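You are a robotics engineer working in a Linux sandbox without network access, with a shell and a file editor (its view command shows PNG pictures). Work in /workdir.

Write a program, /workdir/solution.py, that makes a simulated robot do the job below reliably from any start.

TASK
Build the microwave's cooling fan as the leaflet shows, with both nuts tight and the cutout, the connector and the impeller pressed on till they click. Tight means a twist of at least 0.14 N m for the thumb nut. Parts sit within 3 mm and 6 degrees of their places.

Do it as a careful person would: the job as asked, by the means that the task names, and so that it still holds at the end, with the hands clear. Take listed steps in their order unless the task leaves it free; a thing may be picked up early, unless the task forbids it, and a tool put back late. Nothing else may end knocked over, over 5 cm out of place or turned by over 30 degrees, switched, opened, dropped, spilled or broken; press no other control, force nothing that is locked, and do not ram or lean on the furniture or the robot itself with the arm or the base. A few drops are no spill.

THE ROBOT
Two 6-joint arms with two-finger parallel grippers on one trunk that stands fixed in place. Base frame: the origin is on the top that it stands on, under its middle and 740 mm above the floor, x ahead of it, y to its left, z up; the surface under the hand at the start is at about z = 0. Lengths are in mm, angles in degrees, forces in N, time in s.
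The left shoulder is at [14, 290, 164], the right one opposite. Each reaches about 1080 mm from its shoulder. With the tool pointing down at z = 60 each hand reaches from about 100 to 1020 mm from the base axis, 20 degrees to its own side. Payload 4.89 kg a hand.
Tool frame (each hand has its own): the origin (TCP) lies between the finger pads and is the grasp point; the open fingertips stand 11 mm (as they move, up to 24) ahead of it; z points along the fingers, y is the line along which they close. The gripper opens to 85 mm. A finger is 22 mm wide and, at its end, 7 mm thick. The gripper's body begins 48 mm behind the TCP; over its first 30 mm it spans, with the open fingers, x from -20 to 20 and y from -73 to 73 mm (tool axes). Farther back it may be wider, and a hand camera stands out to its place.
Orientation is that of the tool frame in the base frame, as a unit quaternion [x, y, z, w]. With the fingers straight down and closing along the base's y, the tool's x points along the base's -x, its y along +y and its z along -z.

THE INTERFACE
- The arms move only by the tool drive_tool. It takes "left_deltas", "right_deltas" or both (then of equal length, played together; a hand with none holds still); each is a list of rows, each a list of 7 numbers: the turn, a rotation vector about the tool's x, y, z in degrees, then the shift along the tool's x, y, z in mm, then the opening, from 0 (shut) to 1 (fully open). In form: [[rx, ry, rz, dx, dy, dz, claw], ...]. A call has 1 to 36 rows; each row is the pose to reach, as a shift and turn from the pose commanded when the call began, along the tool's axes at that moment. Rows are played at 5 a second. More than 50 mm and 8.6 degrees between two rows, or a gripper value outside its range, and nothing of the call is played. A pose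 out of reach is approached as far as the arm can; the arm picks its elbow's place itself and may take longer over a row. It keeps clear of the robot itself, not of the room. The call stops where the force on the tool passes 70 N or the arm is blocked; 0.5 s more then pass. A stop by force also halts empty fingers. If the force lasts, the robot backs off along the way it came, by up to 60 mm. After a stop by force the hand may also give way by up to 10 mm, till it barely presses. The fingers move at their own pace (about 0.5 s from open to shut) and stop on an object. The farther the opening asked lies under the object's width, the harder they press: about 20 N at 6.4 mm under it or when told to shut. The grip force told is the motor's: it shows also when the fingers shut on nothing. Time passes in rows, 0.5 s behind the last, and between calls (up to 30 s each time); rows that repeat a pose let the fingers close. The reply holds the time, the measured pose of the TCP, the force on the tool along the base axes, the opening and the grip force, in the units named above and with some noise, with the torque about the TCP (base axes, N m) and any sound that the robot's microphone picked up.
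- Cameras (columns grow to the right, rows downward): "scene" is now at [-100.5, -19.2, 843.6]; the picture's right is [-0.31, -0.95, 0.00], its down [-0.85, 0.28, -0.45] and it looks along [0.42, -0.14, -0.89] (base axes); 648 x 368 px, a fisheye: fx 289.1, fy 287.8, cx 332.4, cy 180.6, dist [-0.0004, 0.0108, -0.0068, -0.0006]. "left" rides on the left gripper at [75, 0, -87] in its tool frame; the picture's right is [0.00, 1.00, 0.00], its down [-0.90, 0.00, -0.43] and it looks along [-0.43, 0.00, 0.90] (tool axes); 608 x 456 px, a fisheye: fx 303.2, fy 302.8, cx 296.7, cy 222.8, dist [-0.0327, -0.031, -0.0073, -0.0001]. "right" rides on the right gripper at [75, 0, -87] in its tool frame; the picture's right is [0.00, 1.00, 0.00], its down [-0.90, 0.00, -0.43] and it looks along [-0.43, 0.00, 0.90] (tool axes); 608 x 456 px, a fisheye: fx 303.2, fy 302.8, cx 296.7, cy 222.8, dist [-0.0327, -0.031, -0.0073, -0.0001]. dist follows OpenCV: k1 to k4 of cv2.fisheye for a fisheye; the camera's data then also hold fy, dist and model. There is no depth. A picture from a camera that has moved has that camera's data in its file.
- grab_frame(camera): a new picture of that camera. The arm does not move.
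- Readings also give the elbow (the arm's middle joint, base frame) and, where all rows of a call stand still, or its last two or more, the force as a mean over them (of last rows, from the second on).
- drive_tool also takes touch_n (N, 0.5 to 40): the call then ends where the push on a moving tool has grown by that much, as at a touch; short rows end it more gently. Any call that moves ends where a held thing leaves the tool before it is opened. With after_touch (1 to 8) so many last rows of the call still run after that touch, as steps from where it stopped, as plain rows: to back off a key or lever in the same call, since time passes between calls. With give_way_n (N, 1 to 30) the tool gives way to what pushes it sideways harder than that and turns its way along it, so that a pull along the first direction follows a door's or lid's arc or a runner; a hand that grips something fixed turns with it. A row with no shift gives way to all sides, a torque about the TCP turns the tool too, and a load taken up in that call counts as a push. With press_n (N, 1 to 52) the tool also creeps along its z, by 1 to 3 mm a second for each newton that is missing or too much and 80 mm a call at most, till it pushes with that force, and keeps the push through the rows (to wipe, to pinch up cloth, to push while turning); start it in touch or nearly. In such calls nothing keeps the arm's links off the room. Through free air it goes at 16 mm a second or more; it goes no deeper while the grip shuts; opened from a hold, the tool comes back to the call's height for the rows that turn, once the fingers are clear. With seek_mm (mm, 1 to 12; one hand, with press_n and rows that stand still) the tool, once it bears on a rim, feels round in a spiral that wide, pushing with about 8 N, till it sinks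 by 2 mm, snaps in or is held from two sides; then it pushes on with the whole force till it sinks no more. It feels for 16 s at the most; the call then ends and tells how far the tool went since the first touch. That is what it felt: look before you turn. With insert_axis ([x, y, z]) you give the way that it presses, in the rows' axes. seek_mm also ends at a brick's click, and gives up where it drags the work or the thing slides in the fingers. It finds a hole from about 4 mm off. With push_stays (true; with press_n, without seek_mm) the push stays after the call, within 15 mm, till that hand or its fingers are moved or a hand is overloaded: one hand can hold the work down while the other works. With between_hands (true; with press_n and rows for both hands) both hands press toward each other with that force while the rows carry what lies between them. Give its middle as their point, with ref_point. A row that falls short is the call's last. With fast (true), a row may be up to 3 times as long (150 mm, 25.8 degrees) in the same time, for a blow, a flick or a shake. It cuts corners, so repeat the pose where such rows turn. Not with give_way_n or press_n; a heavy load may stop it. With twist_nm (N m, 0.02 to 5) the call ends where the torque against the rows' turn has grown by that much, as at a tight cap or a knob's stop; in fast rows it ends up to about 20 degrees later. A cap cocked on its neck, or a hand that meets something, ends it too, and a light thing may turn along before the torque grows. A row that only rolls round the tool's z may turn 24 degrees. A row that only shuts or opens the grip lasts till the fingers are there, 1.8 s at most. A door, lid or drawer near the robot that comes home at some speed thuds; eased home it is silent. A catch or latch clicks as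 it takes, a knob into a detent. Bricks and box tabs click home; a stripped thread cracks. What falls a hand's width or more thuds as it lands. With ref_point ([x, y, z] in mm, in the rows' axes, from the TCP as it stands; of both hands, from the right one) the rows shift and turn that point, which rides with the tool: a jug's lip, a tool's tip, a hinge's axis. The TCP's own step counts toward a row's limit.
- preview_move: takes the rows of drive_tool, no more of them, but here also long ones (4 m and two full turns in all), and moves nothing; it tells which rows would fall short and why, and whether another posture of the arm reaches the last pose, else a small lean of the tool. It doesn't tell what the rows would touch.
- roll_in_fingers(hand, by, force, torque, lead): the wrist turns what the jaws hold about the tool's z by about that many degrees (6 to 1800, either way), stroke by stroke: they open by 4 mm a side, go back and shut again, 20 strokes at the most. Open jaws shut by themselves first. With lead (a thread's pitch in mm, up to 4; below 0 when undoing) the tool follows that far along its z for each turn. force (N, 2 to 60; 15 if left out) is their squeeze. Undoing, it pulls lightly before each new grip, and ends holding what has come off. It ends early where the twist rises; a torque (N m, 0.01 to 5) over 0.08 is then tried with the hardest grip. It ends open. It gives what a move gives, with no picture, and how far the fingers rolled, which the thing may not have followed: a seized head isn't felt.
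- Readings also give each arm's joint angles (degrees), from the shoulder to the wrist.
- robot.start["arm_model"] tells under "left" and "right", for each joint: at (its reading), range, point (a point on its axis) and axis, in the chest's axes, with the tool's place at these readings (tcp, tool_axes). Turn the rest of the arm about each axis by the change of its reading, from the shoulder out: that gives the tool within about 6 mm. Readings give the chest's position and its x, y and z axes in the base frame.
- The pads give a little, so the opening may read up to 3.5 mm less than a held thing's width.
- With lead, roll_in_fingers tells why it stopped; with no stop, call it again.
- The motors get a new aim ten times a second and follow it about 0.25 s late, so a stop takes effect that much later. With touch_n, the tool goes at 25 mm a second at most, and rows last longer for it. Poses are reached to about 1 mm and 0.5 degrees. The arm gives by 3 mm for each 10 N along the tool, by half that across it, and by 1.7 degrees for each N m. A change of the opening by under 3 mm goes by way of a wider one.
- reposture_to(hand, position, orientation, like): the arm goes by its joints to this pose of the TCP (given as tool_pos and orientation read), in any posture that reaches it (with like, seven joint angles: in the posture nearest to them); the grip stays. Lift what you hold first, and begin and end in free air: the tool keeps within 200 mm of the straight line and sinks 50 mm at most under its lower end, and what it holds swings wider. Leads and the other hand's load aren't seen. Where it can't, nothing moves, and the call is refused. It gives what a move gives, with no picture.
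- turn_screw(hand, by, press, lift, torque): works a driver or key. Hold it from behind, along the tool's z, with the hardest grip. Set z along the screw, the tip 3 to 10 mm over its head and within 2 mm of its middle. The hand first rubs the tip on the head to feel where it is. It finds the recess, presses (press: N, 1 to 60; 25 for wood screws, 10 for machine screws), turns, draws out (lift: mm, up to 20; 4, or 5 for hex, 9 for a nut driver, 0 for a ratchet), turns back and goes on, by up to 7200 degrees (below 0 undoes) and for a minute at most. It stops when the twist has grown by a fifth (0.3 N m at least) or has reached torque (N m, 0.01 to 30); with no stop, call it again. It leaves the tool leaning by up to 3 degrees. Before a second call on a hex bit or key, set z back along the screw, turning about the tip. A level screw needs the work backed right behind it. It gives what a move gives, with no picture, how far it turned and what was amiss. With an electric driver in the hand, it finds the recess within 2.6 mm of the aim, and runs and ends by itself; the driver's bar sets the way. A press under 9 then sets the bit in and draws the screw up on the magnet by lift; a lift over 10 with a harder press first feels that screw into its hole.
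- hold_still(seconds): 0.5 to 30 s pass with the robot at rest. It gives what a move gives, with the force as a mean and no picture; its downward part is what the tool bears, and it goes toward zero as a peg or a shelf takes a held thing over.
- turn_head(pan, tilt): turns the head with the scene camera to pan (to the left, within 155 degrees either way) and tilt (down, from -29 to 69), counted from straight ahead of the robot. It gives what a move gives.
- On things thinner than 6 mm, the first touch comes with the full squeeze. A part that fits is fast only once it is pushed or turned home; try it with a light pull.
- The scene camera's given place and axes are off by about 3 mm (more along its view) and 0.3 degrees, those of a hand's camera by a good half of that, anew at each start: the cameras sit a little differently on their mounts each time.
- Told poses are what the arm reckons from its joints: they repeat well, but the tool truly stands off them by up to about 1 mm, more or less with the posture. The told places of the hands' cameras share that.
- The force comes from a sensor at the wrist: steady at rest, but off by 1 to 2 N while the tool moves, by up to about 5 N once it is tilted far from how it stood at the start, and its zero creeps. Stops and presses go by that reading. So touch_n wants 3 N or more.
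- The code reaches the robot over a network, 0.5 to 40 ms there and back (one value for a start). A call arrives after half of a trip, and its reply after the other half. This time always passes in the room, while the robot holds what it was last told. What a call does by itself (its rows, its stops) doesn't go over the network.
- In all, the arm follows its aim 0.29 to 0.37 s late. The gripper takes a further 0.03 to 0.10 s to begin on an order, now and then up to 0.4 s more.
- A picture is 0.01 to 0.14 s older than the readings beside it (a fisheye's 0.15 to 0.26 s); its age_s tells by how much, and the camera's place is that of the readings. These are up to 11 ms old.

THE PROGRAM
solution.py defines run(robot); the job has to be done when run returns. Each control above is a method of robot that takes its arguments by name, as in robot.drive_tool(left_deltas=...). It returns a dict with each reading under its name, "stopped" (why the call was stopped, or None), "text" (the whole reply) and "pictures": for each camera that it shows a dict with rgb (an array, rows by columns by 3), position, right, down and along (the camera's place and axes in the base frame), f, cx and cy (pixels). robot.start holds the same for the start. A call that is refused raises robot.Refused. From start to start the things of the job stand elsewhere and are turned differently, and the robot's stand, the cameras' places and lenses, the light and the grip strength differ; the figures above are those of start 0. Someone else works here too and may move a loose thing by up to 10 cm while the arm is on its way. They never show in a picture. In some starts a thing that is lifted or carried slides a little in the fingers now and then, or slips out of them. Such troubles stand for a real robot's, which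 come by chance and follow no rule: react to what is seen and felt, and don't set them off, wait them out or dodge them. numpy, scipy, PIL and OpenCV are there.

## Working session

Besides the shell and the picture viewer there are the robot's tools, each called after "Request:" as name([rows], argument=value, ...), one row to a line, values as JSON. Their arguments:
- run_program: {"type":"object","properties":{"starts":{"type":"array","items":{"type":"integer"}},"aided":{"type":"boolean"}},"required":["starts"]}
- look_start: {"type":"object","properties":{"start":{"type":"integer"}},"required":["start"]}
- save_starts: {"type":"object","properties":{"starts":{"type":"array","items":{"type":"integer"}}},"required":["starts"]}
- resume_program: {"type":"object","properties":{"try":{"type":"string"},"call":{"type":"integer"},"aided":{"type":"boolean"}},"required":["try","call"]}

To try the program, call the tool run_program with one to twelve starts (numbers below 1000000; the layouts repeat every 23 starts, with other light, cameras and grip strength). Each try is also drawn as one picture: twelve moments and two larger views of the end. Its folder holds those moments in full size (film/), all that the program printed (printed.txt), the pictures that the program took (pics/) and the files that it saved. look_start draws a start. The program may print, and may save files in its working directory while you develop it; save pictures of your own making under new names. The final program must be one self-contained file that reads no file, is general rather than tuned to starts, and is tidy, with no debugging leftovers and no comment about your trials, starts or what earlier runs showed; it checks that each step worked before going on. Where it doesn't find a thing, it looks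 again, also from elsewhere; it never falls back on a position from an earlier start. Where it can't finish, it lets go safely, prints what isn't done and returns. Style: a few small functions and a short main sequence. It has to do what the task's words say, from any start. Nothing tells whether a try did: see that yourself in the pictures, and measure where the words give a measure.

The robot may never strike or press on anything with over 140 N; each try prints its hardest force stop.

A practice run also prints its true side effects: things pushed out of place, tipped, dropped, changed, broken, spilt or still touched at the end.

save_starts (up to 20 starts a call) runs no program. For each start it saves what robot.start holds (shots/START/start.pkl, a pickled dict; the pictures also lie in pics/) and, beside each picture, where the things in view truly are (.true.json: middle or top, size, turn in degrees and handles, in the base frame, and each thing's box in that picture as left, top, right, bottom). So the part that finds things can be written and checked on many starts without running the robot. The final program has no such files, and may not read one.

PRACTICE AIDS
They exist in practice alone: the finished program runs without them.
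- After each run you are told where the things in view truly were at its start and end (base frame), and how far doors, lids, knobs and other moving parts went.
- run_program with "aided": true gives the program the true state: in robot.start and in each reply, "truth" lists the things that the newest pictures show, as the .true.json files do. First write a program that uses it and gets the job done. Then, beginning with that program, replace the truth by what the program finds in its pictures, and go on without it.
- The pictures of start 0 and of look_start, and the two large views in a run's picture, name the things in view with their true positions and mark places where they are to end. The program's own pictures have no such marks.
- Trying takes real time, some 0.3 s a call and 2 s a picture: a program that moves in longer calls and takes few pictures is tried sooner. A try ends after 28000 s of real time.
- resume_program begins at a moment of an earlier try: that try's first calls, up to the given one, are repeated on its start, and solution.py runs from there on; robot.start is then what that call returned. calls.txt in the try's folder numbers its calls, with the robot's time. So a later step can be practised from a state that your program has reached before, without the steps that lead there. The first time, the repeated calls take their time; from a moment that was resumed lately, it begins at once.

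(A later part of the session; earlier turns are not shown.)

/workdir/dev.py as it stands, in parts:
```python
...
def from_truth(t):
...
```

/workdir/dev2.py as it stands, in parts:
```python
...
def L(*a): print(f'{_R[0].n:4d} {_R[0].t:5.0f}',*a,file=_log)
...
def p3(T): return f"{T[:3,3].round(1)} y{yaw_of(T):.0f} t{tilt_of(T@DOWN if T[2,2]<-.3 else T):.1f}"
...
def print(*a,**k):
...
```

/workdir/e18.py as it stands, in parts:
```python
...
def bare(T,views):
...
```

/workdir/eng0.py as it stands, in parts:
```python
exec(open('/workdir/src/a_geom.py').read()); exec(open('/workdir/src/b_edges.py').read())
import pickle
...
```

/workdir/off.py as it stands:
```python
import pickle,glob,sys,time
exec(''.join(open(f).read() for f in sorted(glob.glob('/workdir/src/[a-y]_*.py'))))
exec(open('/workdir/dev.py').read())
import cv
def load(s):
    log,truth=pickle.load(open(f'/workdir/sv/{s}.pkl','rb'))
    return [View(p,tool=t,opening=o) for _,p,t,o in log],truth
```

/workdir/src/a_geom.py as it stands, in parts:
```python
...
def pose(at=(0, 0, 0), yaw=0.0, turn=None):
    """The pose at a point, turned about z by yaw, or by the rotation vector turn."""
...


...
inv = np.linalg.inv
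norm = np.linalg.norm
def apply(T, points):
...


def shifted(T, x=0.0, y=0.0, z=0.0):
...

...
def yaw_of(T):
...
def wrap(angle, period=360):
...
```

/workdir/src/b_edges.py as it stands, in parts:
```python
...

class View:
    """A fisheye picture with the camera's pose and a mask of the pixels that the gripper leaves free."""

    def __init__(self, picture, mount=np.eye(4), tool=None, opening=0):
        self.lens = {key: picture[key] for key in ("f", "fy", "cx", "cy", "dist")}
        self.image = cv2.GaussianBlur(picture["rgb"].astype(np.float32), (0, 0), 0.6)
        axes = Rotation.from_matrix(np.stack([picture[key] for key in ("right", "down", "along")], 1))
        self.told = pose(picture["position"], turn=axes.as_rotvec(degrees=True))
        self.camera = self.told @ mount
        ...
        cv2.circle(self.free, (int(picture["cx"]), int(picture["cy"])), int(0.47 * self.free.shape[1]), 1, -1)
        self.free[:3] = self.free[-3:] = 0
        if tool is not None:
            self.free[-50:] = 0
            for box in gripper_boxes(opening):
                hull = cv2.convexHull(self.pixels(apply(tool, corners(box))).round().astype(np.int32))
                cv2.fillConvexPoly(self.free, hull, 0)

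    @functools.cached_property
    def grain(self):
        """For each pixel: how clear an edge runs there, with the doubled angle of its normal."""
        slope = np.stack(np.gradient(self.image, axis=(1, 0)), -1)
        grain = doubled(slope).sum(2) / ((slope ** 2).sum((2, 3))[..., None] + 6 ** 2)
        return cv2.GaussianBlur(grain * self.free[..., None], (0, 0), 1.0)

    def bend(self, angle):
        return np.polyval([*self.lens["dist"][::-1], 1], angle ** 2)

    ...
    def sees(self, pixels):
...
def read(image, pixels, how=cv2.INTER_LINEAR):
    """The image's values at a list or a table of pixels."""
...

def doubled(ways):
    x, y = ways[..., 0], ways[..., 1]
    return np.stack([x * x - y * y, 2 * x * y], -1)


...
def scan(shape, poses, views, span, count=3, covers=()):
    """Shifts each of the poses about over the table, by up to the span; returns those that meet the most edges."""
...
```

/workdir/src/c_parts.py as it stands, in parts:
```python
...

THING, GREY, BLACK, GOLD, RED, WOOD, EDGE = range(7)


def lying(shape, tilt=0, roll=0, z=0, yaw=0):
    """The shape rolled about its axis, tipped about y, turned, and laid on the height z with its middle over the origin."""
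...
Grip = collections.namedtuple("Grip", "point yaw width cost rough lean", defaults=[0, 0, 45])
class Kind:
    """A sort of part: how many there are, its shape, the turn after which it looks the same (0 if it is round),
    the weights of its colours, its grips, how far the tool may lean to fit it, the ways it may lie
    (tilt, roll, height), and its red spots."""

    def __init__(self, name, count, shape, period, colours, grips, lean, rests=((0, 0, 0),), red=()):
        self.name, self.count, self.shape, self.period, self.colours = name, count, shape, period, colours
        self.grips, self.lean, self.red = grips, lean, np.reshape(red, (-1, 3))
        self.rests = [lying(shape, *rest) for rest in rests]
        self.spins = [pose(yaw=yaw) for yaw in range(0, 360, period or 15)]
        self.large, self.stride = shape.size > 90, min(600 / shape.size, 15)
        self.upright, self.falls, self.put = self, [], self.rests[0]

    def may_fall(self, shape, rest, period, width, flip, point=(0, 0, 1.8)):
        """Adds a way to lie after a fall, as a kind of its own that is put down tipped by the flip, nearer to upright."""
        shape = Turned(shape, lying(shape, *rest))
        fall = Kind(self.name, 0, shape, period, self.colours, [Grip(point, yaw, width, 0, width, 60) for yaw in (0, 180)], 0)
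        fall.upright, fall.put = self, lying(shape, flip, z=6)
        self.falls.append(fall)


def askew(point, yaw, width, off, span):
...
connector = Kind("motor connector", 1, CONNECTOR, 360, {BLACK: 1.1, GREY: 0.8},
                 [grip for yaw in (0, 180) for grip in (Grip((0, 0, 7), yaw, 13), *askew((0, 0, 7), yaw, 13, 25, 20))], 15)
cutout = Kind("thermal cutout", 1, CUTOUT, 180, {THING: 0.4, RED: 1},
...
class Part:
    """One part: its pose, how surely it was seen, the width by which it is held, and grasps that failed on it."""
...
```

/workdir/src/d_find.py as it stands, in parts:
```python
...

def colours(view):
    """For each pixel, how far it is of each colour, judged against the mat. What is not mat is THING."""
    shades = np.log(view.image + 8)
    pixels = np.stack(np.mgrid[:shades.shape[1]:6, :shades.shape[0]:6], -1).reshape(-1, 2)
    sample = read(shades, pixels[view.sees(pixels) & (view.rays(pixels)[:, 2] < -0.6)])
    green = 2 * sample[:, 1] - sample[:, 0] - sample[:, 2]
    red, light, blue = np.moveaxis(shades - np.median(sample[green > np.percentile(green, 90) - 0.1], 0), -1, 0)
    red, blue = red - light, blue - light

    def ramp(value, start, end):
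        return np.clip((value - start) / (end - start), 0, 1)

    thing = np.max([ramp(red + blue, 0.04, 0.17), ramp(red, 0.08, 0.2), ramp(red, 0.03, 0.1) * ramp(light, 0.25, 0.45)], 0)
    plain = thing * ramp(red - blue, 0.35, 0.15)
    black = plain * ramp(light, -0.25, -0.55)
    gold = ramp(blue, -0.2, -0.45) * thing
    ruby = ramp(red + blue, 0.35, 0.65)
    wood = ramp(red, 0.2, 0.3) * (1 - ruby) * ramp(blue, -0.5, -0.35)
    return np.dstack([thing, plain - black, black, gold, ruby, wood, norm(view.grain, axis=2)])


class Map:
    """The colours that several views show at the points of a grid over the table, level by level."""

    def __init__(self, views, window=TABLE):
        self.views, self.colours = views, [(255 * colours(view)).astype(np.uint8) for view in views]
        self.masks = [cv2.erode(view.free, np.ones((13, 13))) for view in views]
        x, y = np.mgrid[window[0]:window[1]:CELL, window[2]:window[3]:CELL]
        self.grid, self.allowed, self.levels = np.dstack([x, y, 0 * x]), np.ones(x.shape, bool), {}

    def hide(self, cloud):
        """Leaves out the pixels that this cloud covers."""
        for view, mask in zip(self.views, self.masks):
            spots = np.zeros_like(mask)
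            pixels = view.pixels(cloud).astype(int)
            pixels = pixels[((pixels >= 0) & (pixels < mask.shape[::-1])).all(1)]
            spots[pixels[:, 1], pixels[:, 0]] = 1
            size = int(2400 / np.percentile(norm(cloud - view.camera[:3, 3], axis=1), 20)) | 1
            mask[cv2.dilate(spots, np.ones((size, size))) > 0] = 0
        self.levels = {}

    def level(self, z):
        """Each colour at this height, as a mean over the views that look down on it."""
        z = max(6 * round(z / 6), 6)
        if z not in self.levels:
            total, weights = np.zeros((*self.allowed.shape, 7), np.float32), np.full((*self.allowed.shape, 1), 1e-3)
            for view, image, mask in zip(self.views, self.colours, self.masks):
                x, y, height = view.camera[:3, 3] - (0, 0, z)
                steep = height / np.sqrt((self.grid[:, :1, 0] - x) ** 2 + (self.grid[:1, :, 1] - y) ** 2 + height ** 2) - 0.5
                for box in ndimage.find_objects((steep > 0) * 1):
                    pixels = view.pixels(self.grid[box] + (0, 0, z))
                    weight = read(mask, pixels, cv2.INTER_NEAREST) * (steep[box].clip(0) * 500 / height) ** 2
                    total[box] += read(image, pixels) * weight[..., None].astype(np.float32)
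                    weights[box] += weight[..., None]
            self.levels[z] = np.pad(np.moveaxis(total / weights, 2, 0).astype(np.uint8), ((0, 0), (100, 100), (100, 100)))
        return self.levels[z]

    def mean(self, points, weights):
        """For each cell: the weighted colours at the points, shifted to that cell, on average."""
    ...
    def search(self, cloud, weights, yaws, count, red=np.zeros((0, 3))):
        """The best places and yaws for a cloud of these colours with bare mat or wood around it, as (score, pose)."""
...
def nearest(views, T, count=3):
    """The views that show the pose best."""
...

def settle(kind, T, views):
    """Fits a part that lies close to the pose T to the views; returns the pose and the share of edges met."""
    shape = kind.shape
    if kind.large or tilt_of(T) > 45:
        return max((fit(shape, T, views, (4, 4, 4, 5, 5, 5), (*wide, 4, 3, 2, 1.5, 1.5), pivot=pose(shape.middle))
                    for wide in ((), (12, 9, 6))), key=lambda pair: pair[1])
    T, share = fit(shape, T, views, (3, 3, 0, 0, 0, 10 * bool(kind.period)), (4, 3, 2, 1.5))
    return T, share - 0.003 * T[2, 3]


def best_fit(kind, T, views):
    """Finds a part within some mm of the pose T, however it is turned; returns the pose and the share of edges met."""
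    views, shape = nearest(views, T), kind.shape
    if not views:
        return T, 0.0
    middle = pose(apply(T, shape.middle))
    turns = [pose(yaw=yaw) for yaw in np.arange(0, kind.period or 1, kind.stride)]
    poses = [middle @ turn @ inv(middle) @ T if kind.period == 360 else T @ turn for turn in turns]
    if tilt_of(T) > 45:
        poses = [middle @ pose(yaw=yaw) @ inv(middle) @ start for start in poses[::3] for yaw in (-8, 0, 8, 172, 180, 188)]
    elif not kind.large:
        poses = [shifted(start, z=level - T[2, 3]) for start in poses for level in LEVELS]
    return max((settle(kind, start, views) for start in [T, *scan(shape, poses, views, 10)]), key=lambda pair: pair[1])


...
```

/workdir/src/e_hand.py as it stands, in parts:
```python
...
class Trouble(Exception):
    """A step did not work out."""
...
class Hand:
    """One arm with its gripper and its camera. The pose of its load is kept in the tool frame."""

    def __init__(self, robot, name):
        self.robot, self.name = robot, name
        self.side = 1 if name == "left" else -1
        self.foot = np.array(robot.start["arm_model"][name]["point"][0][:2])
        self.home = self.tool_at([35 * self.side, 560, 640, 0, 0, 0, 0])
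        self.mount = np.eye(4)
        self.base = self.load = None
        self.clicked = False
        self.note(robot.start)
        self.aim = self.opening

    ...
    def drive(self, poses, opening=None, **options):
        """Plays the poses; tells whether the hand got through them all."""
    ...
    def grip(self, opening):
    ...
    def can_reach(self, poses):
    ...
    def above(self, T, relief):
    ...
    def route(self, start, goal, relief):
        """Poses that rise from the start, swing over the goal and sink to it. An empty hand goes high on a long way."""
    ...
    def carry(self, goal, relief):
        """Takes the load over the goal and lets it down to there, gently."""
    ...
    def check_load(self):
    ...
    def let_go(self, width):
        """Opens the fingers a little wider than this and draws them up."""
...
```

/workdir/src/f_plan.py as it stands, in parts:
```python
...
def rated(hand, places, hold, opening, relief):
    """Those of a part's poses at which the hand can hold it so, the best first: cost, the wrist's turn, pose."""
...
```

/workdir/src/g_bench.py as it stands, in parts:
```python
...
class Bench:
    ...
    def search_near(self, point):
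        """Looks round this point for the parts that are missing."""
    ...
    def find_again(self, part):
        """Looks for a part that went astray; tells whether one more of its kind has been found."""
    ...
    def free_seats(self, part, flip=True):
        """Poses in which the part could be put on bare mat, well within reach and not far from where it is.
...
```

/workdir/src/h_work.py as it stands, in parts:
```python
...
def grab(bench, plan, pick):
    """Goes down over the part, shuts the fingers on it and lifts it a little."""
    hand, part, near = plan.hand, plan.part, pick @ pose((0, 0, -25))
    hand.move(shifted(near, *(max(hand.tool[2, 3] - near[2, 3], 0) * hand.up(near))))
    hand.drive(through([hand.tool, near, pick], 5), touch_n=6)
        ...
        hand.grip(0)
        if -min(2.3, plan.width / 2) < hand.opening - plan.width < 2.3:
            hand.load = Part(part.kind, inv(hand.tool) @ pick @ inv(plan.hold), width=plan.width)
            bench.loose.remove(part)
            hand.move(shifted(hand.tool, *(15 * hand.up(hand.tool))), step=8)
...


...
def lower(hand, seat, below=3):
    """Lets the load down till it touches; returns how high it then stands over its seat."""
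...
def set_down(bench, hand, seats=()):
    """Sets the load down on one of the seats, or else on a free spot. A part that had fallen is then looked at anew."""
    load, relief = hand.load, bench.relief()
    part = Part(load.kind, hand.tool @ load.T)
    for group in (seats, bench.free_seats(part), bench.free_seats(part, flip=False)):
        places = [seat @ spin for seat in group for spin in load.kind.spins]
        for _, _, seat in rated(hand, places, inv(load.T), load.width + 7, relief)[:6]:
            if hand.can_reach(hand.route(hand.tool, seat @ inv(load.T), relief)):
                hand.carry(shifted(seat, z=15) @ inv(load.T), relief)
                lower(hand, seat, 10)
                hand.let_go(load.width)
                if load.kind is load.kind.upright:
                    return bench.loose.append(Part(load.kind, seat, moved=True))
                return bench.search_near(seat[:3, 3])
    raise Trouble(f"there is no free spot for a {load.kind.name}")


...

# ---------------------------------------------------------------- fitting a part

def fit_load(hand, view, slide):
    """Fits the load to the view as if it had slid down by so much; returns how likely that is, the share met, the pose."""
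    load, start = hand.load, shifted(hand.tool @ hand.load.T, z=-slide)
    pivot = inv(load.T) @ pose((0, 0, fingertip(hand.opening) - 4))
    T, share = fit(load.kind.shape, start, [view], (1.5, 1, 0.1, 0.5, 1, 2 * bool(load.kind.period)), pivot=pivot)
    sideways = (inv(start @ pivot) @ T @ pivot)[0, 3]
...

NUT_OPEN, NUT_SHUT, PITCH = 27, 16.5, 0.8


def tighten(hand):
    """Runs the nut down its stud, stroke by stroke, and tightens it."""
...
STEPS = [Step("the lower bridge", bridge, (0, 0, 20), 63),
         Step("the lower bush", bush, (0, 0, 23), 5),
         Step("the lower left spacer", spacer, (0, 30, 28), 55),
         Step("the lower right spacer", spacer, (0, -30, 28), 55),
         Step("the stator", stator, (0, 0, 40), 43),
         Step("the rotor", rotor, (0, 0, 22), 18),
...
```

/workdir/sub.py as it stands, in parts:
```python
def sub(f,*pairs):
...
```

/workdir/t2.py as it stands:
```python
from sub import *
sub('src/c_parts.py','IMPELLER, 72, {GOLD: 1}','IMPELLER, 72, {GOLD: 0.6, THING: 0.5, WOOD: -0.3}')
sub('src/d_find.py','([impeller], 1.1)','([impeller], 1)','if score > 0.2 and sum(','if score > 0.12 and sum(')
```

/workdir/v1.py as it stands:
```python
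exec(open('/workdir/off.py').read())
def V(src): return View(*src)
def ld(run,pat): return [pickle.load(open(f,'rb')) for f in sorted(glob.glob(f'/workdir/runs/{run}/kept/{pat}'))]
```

```bash
cd /workdir; cat sub.py; cat > ed1.py <<'E'
from sub import *
s=open('src/d_find.py').read()
a=s.index('def colours(view):'); b=s.index('class Map:')
body=s[a:b]; open('src/d_find.py','w').write(s[:a]+s[b:])
body=body.replace('def colours(view):','@functools.cached_property\ndef colours(self):').replace('view.','self.')
body=body.replace('return np.dstack([thing, plain - black, black, gold, ruby, wood, norm(self.grain, axis=2)])','return (255 * np.dstack([thing, plain - black, black, gold, ruby, wood, norm(self.grain, axis=2)])).astype(np.uint8)')
body=body.replace('how far it is of each colour, judged','how far it is of each colour (0 to 255), judged')
body=body.replace('''
    def ramp(value, start, end):
        return np.clip((value - start) / (end - start), 0, 1)

''','')
body=''.join('    '+l if l.strip() else l for l in body.rstrip().splitlines(True))+'\n\n'
sub('src/b_edges.py','    def bend(self, angle):',body+'    def bend(self, angle):',
 'def doubled(ways):','def ramp(value, start, end):\n    return np.clip((value - start) / (end - start), 0, 1)\n\n\ndef doubled(ways):',
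 'class View:','THING, GREY, BLACK, GOLD, RED, WOOD, EDGE = range(7)\n\n\nclass View:')
sub('src/c_parts.py','\nTHING, GREY, BLACK, GOLD, RED, WOOD, EDGE = range(7)\n','',
 '''(tilt, roll, height), and its red spots."""''','''(tilt, roll, height), its red spots, and points on the stub of its lead."""''',
 'rests=((0, 0, 0),), red=()):','rests=((0, 0, 0),), red=(), stub=()):',
 'self.grips, self.lean, self.red = grips, lean, np.reshape(red, (-1, 3))','self.grips, self.lean, self.red, self.stub = grips, lean, np.reshape(red, (-1, 3)), np.reshape(stub, (-1, 3))',
 '''        fall = Kind(self.name, 0, shape, period, self.colours, [Grip(point, yaw, width, 0, width, 60) for yaw in (0, 180)], 0)
''','''        grips = [Grip(point, yaw, width, 0, width, 60) for yaw in (0, 180)]
        fall = Kind(self.name, 0, shape, period, self.colours, grips, 0, stub=apply(shape.T, self.stub))
''',
 '*askew((0, 0, 7), yaw, 13, 25, 20))], 15)','*askew((0, 0, 7), yaw, 13, 25, 20))], 15,\n                 stub=[(x, 0, 13.5) for x in (12, 14, 16)])')
sub('src/d_find.py','''        self.views, self.colours = views, [(255 * colours(view)).astype(np.uint8) for view in views]
        self.masks = [cv2.erode(view.free, np.ones((13, 13))) for view in views]
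''','''        self.views, self.masks = views, [cv2.erode(view.free, np.ones((13, 13))) for view in views]
''','for view, image, mask in zip(self.views, self.colours, self.masks):','for view, mask in zip(self.views, self.masks):',
 'total[box] += read(image, pixels)','total[box] += read(view.colours, pixels)',
 'def settle(kind, T, views):','''def bare(points, views):
    """The share of the points at which some view shows that there is nothing black or grey."""
    if not len(points):
        return 0.0
    dark = [np.where(view.sees(pixels), read(view.colours, pixels)[:, [GREY, BLACK]].sum(1), 255)
            for view in views for pixels in [view.pixels(points)]]
    return 1 - np.min(dark, 0).mean() / 255


def settle(kind, T, views):''',
 'return T, share - 0.003 * T[2, 3]','return T, share - 0.003 * T[2, 3] - 0.25 * bare(apply(T, kind.stub), views)',
 '''    return max((settle(kind, start, views) for start in [T, *scan(shape, poses, views, 10)]), key=lambda pair: pair[1])''',
 '''    starts = scan(shape, poses, views, 10, 30 if kind is not kind.upright else 8 if len(kind.stub) else 3)
    return max((settle(kind, start, views) for start in [T, *starts]), key=lambda pair: pair[1])''')
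E
python3 ed1.py; ./mk.sh; sed -n '/def colours/,/def bend/p' src/b_edges.py; cat e9.py; ls ds
```

```text
def sub(f,*pairs):
    f='/workdir/'+f; s=open(f).read()
    for a,b in zip(pairs[::2],pairs[1::2]):
        assert a in s,(f,a); s=s.replace(a,b)
    open(f,'w').write(s)
def cut(f,a,b,new):
    f='/workdir/'+f; s=open(f).read(); i=s.index(a); j=s.index(b,i) if b else len(s); open(f,'w').write(s[:i]+new+s[j:])
    def colours(self):
        """For each pixel, how far it is of each colour (0 to 255), judged against the mat. What is not mat is THING."""
        shades = np.log(self.image + 8)
        pixels = np.stack(np.mgrid[:shades.shape[1]:6, :shades.shape[0]:6], -1).reshape(-1, 2)
        sample = read(shades, pixels[self.sees(pixels) & (self.rays(pixels)[:, 2] < -0.6)])
        green = 2 * sample[:, 1] - sample[:, 0] - sample[:, 2]
        red, light, blue = np.moveaxis(shades - np.median(sample[green > np.percentile(green, 90) - 0.1], 0), -1, 0)
        red, blue = red - light, blue - light
        thing = np.max([ramp(red + blue, 0.04, 0.17), ramp(red, 0.08, 0.2), ramp(red, 0.03, 0.1) * ramp(light, 0.25, 0.45)], 0)
        plain = thing * ramp(red - blue, 0.35, 0.15)
        black = plain * ramp(light, -0.25, -0.55)
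        gold = ramp(blue, -0.2, -0.45) * thing
        ruby = ramp(red + blue, 0.35, 0.65)
        wood = ramp(red, 0.2, 0.3) * (1 - ruby) * ramp(blue, -0.5, -0.35)
        return (255 * np.dstack([thing, plain - black, black, gold, ruby, wood, norm(self.grain, axis=2)])).astype(np.uint8)

    def bend(self, angle):
exec(open('/workdir/v1.py').read())
cv2.setNumThreads(1)
ALL=[]
_c=candidates
def candidates(*a):
    r=_c(*a); ALL.extend(r); return r
def one(s):
    srcs,ms,B,Lf,tr=pickle.load(open(f'ds/{s}.pkl','rb')); t0=time.time(); ALL.clear()
    b=Bench.__new__(Bench); b.base,b.leaflet,b.loose,b.built,b.upset=B,Lf,[],[],set(); b.fixed=[apply(B,FIXTURE.cloud),apply(Lf,LEAFLET.cloud)]
    b.hands=[type('H',(),{'mount':m}) for m in ms]; b.take_stock([[V(x) for x in l] for l in srcs])
    tr=[t for t in tr if t['name'] in BYNAME]; used=set(); o=''; lo=9
    for t in tr:
        c=[p for p in b.loose if p.kind.name==t['name'] and norm(middle_of(p)[:2]-t['centre'][:2])<(16 if p.kind is shroud else 12)]
        if not c: o+=f" MISS {t['name']}{t['centre']}"+''.join(f"[{p.kind.name} {p.score:.2f}]" for p in ALL if norm(middle_of(p)[:2]-t['centre'][:2])<12); continue
        p=c[0]; used.add(id(p)); dy=abs(wrap(yaw_of(p.T)-t['yaw']-90,p.kind.period)) if p.kind.period and t['tilt']<45 and p.kind is not impeller else 0
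        e=(p.score,norm(middle_of(p)-t['centre']),dy,tilt_of(p.T),t['tilt']); lo=min(lo,p.score)
        if e[1]>(15 if p.kind is shroud else 5) or dy>6 or abs(e[3]-e[4])>3 or p.score<1.15: o+=f" off {t['name']}{np.array(e)}"
    o+=''.join(f" FALSE {p.kind.name}{p.T[:2,3]}{p.score:.2f}" for p in b.loose if id(p) not in used)
    fr=sorted([p for p in ALL if all(norm(middle_of(p)[:2]-t['centre'][:2])>16 for t in tr if t['name']==p.kind.name)],key=lambda p:-p.score)[:2]
    import resource
    print(s,len(tr),o,'| low %.2f rej'%lo,[(p.kind.name.split()[-1],p.middle[:2].round().tolist(),round(float(p.score),2)) for p in fr],'%.0fs'%(time.time()-t0),resource.getrusage(0).ru_maxrss//1000,'MB',flush=True)
    return b,tr
if __name__=='__main__' and sys.argv[1:]:
    for s in sys.argv[1:]: one(s)
0.pkl
1.pkl
10.pkl
11.pkl
110.pkl
16.pkl
17.pkl
18.pkl
19.pkl
2.pkl
20.pkl
21.pkl
3.pkl
35.pkl
4.pkl
48.pkl
5.pkl
54.pkl
56.pkl
6.pkl
7.pkl
8.pkl
9.pkl
b0.pkl
b1.pkl
b10.pkl
b11.pkl
b2.pkl
b3.pkl
b4.pkl
b5.pkl
b6.pkl
b7.pkl
b8.pkl
b9.pkl
slide.pkl
```

```bash
cd /workdir; export OMP_NUM_THREADS=1; (python3 e9.py 0 1 2 3 4 5 6 7 8 9 10 11 > o1.txt 2>&1 &); python3 e9.py 16 17 18 19 20 21 35 48 54 56 > o2.txt 2>&1; sleep 60; cut -c1-260 o1.txt o2.txt
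```

```text
Still running in the background as job /tmp/bash_jobs.1000/fb6a90aeaa8d (pid 29544).
```

```bash
cd /workdir; cut -c1-250 o1.txt o2.txt
```

```text
0 16  | low 1.29 rej [('bush', [193.0, -267.0], 1.22), ('bush', [299.0, -210.0], 1.17)] 33s 290 MB
1 16  | low 1.32 rej [('bush', [153.0, -265.0], 1.29), ('bush', [438.0, -84.0], 1.22)] 59s 290 MB
2 16  | low 1.32 rej [('bush', [254.0, -107.0], 1.22), ('rotor', [357.0, 347.0], 0.92)] 39s 294 MB
3 16  | low 1.17 rej [('bush', [269.0, -269.0], 1.2), ('bush', [82.0, -305.0], 1.1)] 60s 294 MB
4 16  | low 1.33 rej [('bush', [196.0, -292.0], 1.26), ('nut', [143.0, 292.0], 1.07)] 85s 294 MB
5 16  | low 1.37 rej [('bush', [265.0, -413.0], 1.19), ('bridge', [233.0, 44.0], 1.08)] 33s 294 MB
6 16  | low 1.38 rej [('bush', [213.0, -68.0], 1.18), ('connector', [307.0, 427.0], 0.65)] 31s 294 MB
7 16  | low 1.35 rej [('bush', [259.0, -280.0], 1.24), ('rotor', [409.0, 311.0], 0.79)] 24s 294 MB
8 16  | low 1.26 rej [('nut', [165.0, 18.0], 1.13), ('bush', [89.0, -313.0], 1.09)] 65s 294 MB
9 16  | low 1.40 rej [('bush', [44.0, -240.0], 1.25), ('bridge', [186.0, -42.0], 0.85)] 31s 294 MB
10 16  | low 1.34 rej [('bush', [151.0, -230.0], 1.26), ('bush', [250.0, -190.0], 1.26)] 55s 294 MB
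11 16  | low 1.20 rej [('bush', [174.0, -324.0], 1.23), ('shroud', [391.0, -759.0], 0.63)] 65s 294 MB
16 16  | low 1.16 rej [('bush', [129.0, -300.0], 1.17), ('nut', [385.0, 177.0], 1.08)] 63s 290 MB
17 16  off thermal cutout[1.43 0.31 6.69 0.   0.  ] | low 1.29 rej [('bush', [237.0, -290.0], 1.24), ('connector', [33.0, 108.0], 0.64)] 65s 290 MB
18 16  | low 1.19 rej [('bush', [139.0, -279.0], 1.2), ('bush', [423.0, -322.0], 1.15)] 63s 290 MB
19 16  | low 1.16 rej [('bush', [273.0, -306.0], 1.17), ('bush', [58.0, -309.0], 1.14)] 127s 290 MB
20 16  MISS nylon spacer[383.0, -170.0, 6.0][stator 1.10][stator 1.09] | low 1.34 rej [('stator', [387.0, -145.0], 1.24), ('stator', [386.0, -145.0], 1.24)] 82s 290 MB
21 16  off motor connector[1.11 1.73 3.91 0.   0.  ] | low 1.11 rej [('bush', [205.0, 169.0], 1.25), ('connector', [403.0, 43.0], 0.59)] 73s 292 MB
35 16  off fan shroud[ 0.97 13.22  0.55  1.6   0.  ] | low 0.97 rej [('bush', [151.0, -231.0], 1.2), ('bush', [406.0, -285.0], 1.13)] 59s 293 MB
48 16  | low 1.21 rej [('connector', [369.0, 42.0], 0.77), ('rotor', [380.0, 342.0], 0.75)] 108s 293 MB
54 16  | low 1.15 rej [('nut', [269.0, 364.0], 1.18), ('nut', [380.0, 258.0], 1.09)] 66s 293 MB
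56 16  | low 1.26 rej [('bush', [250.0, -191.0], 1.28), ('bush', [152.0, -231.0], 1.23)] 95s 293 MB
```

```bash
cd /workdir; cat > e19.py <<'E'
exec(open('/workdir/v1.py').read())
cv2.setNumThreads(1)
for s in '0 1 2 3 4 5 6 7 8 9 10 11 16 17 18 19 20 21 35 48 54 56'.split():
    srcs,ms,B,Lf,tr=pickle.load(open(f'ds/{s}.pkl','rb')); vs=[]
    for l,m in zip(srcs,ms):
        for x in l: v=V(x); v.camera=v.told@m; vs.append(v)
    t=[t for t in tr if t['name']==connector.name][0]; T0=from_truth(t).T; T0[2,3]=round(T0[2,3]/10)*10
    T,q=best_fit(connector,T0,vs); n=nearest(vs,T)
    print(s,'%.2f dyaw %.0f z%.0f'%(q,wrap(yaw_of(T)-yaw_of(T0)),T[2,3]),['%.2f'%bare(apply(T,connector.stub),[v]) for v in n],['%.2f'%bare(apply(T@pose(yaw=180),connector.stub),[v]) for v in n])
E
OMP_NUM_THREADS=1 python3 e19.py
```

```text
0 0.60 dyaw -1 z-0 ['0.11', '0.02', '0.36'] ['0.99', '0.99', '1.00']
1 0.62 dyaw -1 z-0 ['0.00', '0.00', '0.08'] ['0.98', '0.96', '0.84']
2 0.63 dyaw -2 z-0 ['0.01', '0.05', '0.17'] ['1.00', '0.97', '0.97']
3 0.73 dyaw 0 z0 ['0.24', '0.11', '0.05'] ['1.00', '0.99', '0.99']
4 0.64 dyaw 1 z0 ['0.00', '0.05', '0.10'] ['0.99', '0.97', '0.84']
5 0.70 dyaw -1 z-0 ['0.06', '0.09', '0.22'] ['1.00', '0.98', '0.75']
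6 0.68 dyaw 2 z0 ['0.01', '0.02', '0.09'] ['1.00', '1.00', '0.99']
7 0.75 dyaw 0 z0 ['0.00', '0.02', '0.14'] ['1.00', '1.00', '0.98']
8 0.75 dyaw 0 z0 ['0.07', '0.02', '0.07'] ['1.00', '0.99', '1.00']
9 0.74 dyaw 1 z-0 ['0.00', '0.24', '0.11'] ['1.00', '1.00', '0.93']
10 0.68 dyaw 2 z0 ['0.30', '0.23', '0.22'] ['0.84', '0.99', '0.03']
11 0.75 dyaw 1 z0 ['0.02', '0.00', '0.02'] ['1.00', '0.94', '0.87']
16 0.64 dyaw 5 z0 ['0.07', '0.02', '0.01'] ['0.93', '0.94', '0.38']
17 0.56 dyaw 1 z0 ['0.22', '0.27', '0.14'] ['0.81', '0.64', '1.00']
18 0.58 dyaw -1 z0 ['0.00', '0.07', '0.40'] ['0.97', '0.85', '1.00']
19 0.73 dyaw -1 z0 ['0.02', '0.05', '0.00'] ['1.00', '1.00', '0.79']
20 0.73 dyaw -4 z0 ['0.16', '0.19', '0.26'] ['0.98', '0.83', '0.93']
21 0.41 dyaw -2 z0 ['0.14', '0.34', '0.78'] ['1.00', '0.94', '0.74']
35 0.47 dyaw 1 z-0 ['0.10', '0.24', '0.31'] ['0.97', '0.90', '0.87']
48 0.67 dyaw 1 z-0 ['0.03', '0.16', '0.17'] ['1.00', '0.99', '0.98']
54 0.71 dyaw 2 z0 ['0.10', '0.18', '0.07'] ['1.00', '0.99', '0.93']
56 0.60 dyaw 1 z0 ['0.10', '0.30', '0.03'] ['1.00', '0.98', '0.53']
```

```bash
cd /workdir; cat > ed2.py <<'E'
from sub import *
sub('src/d_find.py','return 1 - np.min(dark, 0).mean() / 255','return ramp(np.min(dark, 0), 130, 30).mean()',
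 'bare(apply(T, kind.stub), views)','bare(apply(T, kind.stub), views[:2])')
sub('src/h_work.py','''NUT_OPEN, NUT_SHUT, PITCH = 27, 16.5, 0.8


''','',
'''# ---------------------------------------------------------------- fitting a part

''','''# ---------------------------------------------------------------- fitting a part

NUT_OPEN, NUT_SHUT = 27, 16.5  # the fingers' openings between the strokes and during them
PITCH = 0.8


''',
'''            hand.load = Part(part.kind, inv(hand.tool) @ pick @ inv(plan.hold), width=plan.width)
''','''            hand.load, hand.origin = Part(part.kind, inv(hand.tool) @ pick @ inv(plan.hold), width=plan.width), pick
''',
'''    """Sets the load down on one of the seats, or else on a free spot. A part that had fallen is then looked at anew."""
    load, relief = hand.load, bench.relief()
    part = Part(load.kind, hand.tool @ load.T)
    for group in (seats, bench.free_seats(part), bench.free_seats(part, flip=False)):
        places = [seat @ spin for seat in group for spin in load.kind.spins]
        for _, _, seat in rated(hand, places, inv(load.T), load.width + 7, relief)[:6]:
            if hand.can_reach(hand.route(hand.tool, seat @ inv(load.T), relief)):
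                hand.carry(shifted(seat, z=15) @ inv(load.T), relief)
                lower(hand, seat, 10)
                hand.let_go(load.width)
                if load.kind is load.kind.upright:
                    return bench.loose.append(Part(load.kind, seat, moved=True))
                return bench.search_near(seat[:3, 3])
    raise Trouble(f"there is no free spot for a {load.kind.name}")
''','''    """Sets the load down on one of the seats, on a free spot, or else where it came from.
    A part that had fallen, or that its lead may tip, is then looked at anew."""
    load, relief = hand.load, bench.relief()
    part = Part(load.kind, hand.tool @ load.T)
    groups = seats, bench.free_seats(part), bench.free_seats(part, flip=False)
    places = ([seat @ spin for seat in group for spin in load.kind.spins] for group in groups)
    options = (seat for group in places for *_, seat in rated(hand, group, inv(load.T), load.width + 7, relief)[:6])
    seat = next((T for T in options if hand.can_reach(hand.route(hand.tool, T @ inv(load.T), relief))), hand.origin @ load.T)
    hand.carry(shifted(seat, z=15) @ inv(load.T), relief)
    lower(hand, seat, 10)
    hand.let_go(load.width)
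    if load.kind is load.kind.upright and not len(load.kind.stub):
        bench.loose.append(Part(load.kind, seat, moved=True))
    else:
        bench.find_again(Part(load.kind, seat))
''')
sub('src/e_hand.py','self.base = self.load = None','self.base = self.load = self.origin = None',
'''"""One arm with its gripper and its camera. The pose of its load is kept in the tool frame."""''',
'''"""One arm with its gripper and its camera. It knows where it finds the base, the pose of its load
    in the tool frame, and the tool's pose when that was picked up (origin)."""''')
s=open('src/f_plan.py').read(); open('src/f_plan.py','w').write(s.rstrip()+'\n\n\n')
s=open('src/g_bench.py').read(); open('src/g_bench.py','w').write(s.rstrip()+'\n\n\n')
E
python3 ed2.py
cat > dev4.py <<'E'
# ---- drops parts on purpose
import random
_start=int(re.search(r'start(\d+)',os.getcwd()).group(1)) if 'start' in os.getcwd() else 0
_inject=eval(open('/workdir/inject.txt').read()).get(_start,{})
_ins=insert
def insert(bench,hand,step,seat):
    f=_inject.pop(STEPS.index(step),None)
    if f is not None:
        relief=bench.relief(); goal=hand.above(shifted(hand.base@seat,z=step.entry+12)@inv(hand.load.T),relief)
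        r=hand.route(hand.tool,goal,relief)
        if f>0: hand.drive(r[:max(1,round(f*len(r)))])
        L('INJECT',f,p3(hand.tool@hand.load.T)); hand.grip(min(hand.load.width+8,85)); hand.drive([hand.tool]*2,0); hand.check_load()
    return _ins(bench,hand,step,seat)
E
cat > inject.txt <<'E'
{24:{1:.5,4:0,8:.4,12:0},27:{2:1,5:0,10:.5,14:0},28:{0:.9,6:.8,13:.5,15:0},30:{3:.6,5:.4,9:.85,11:0},68:{4:.3,10:.9,12:.5,14:.4}}
E
./mk.sh dev.py dev2.py dev4.py
```

```text
(no output)
```

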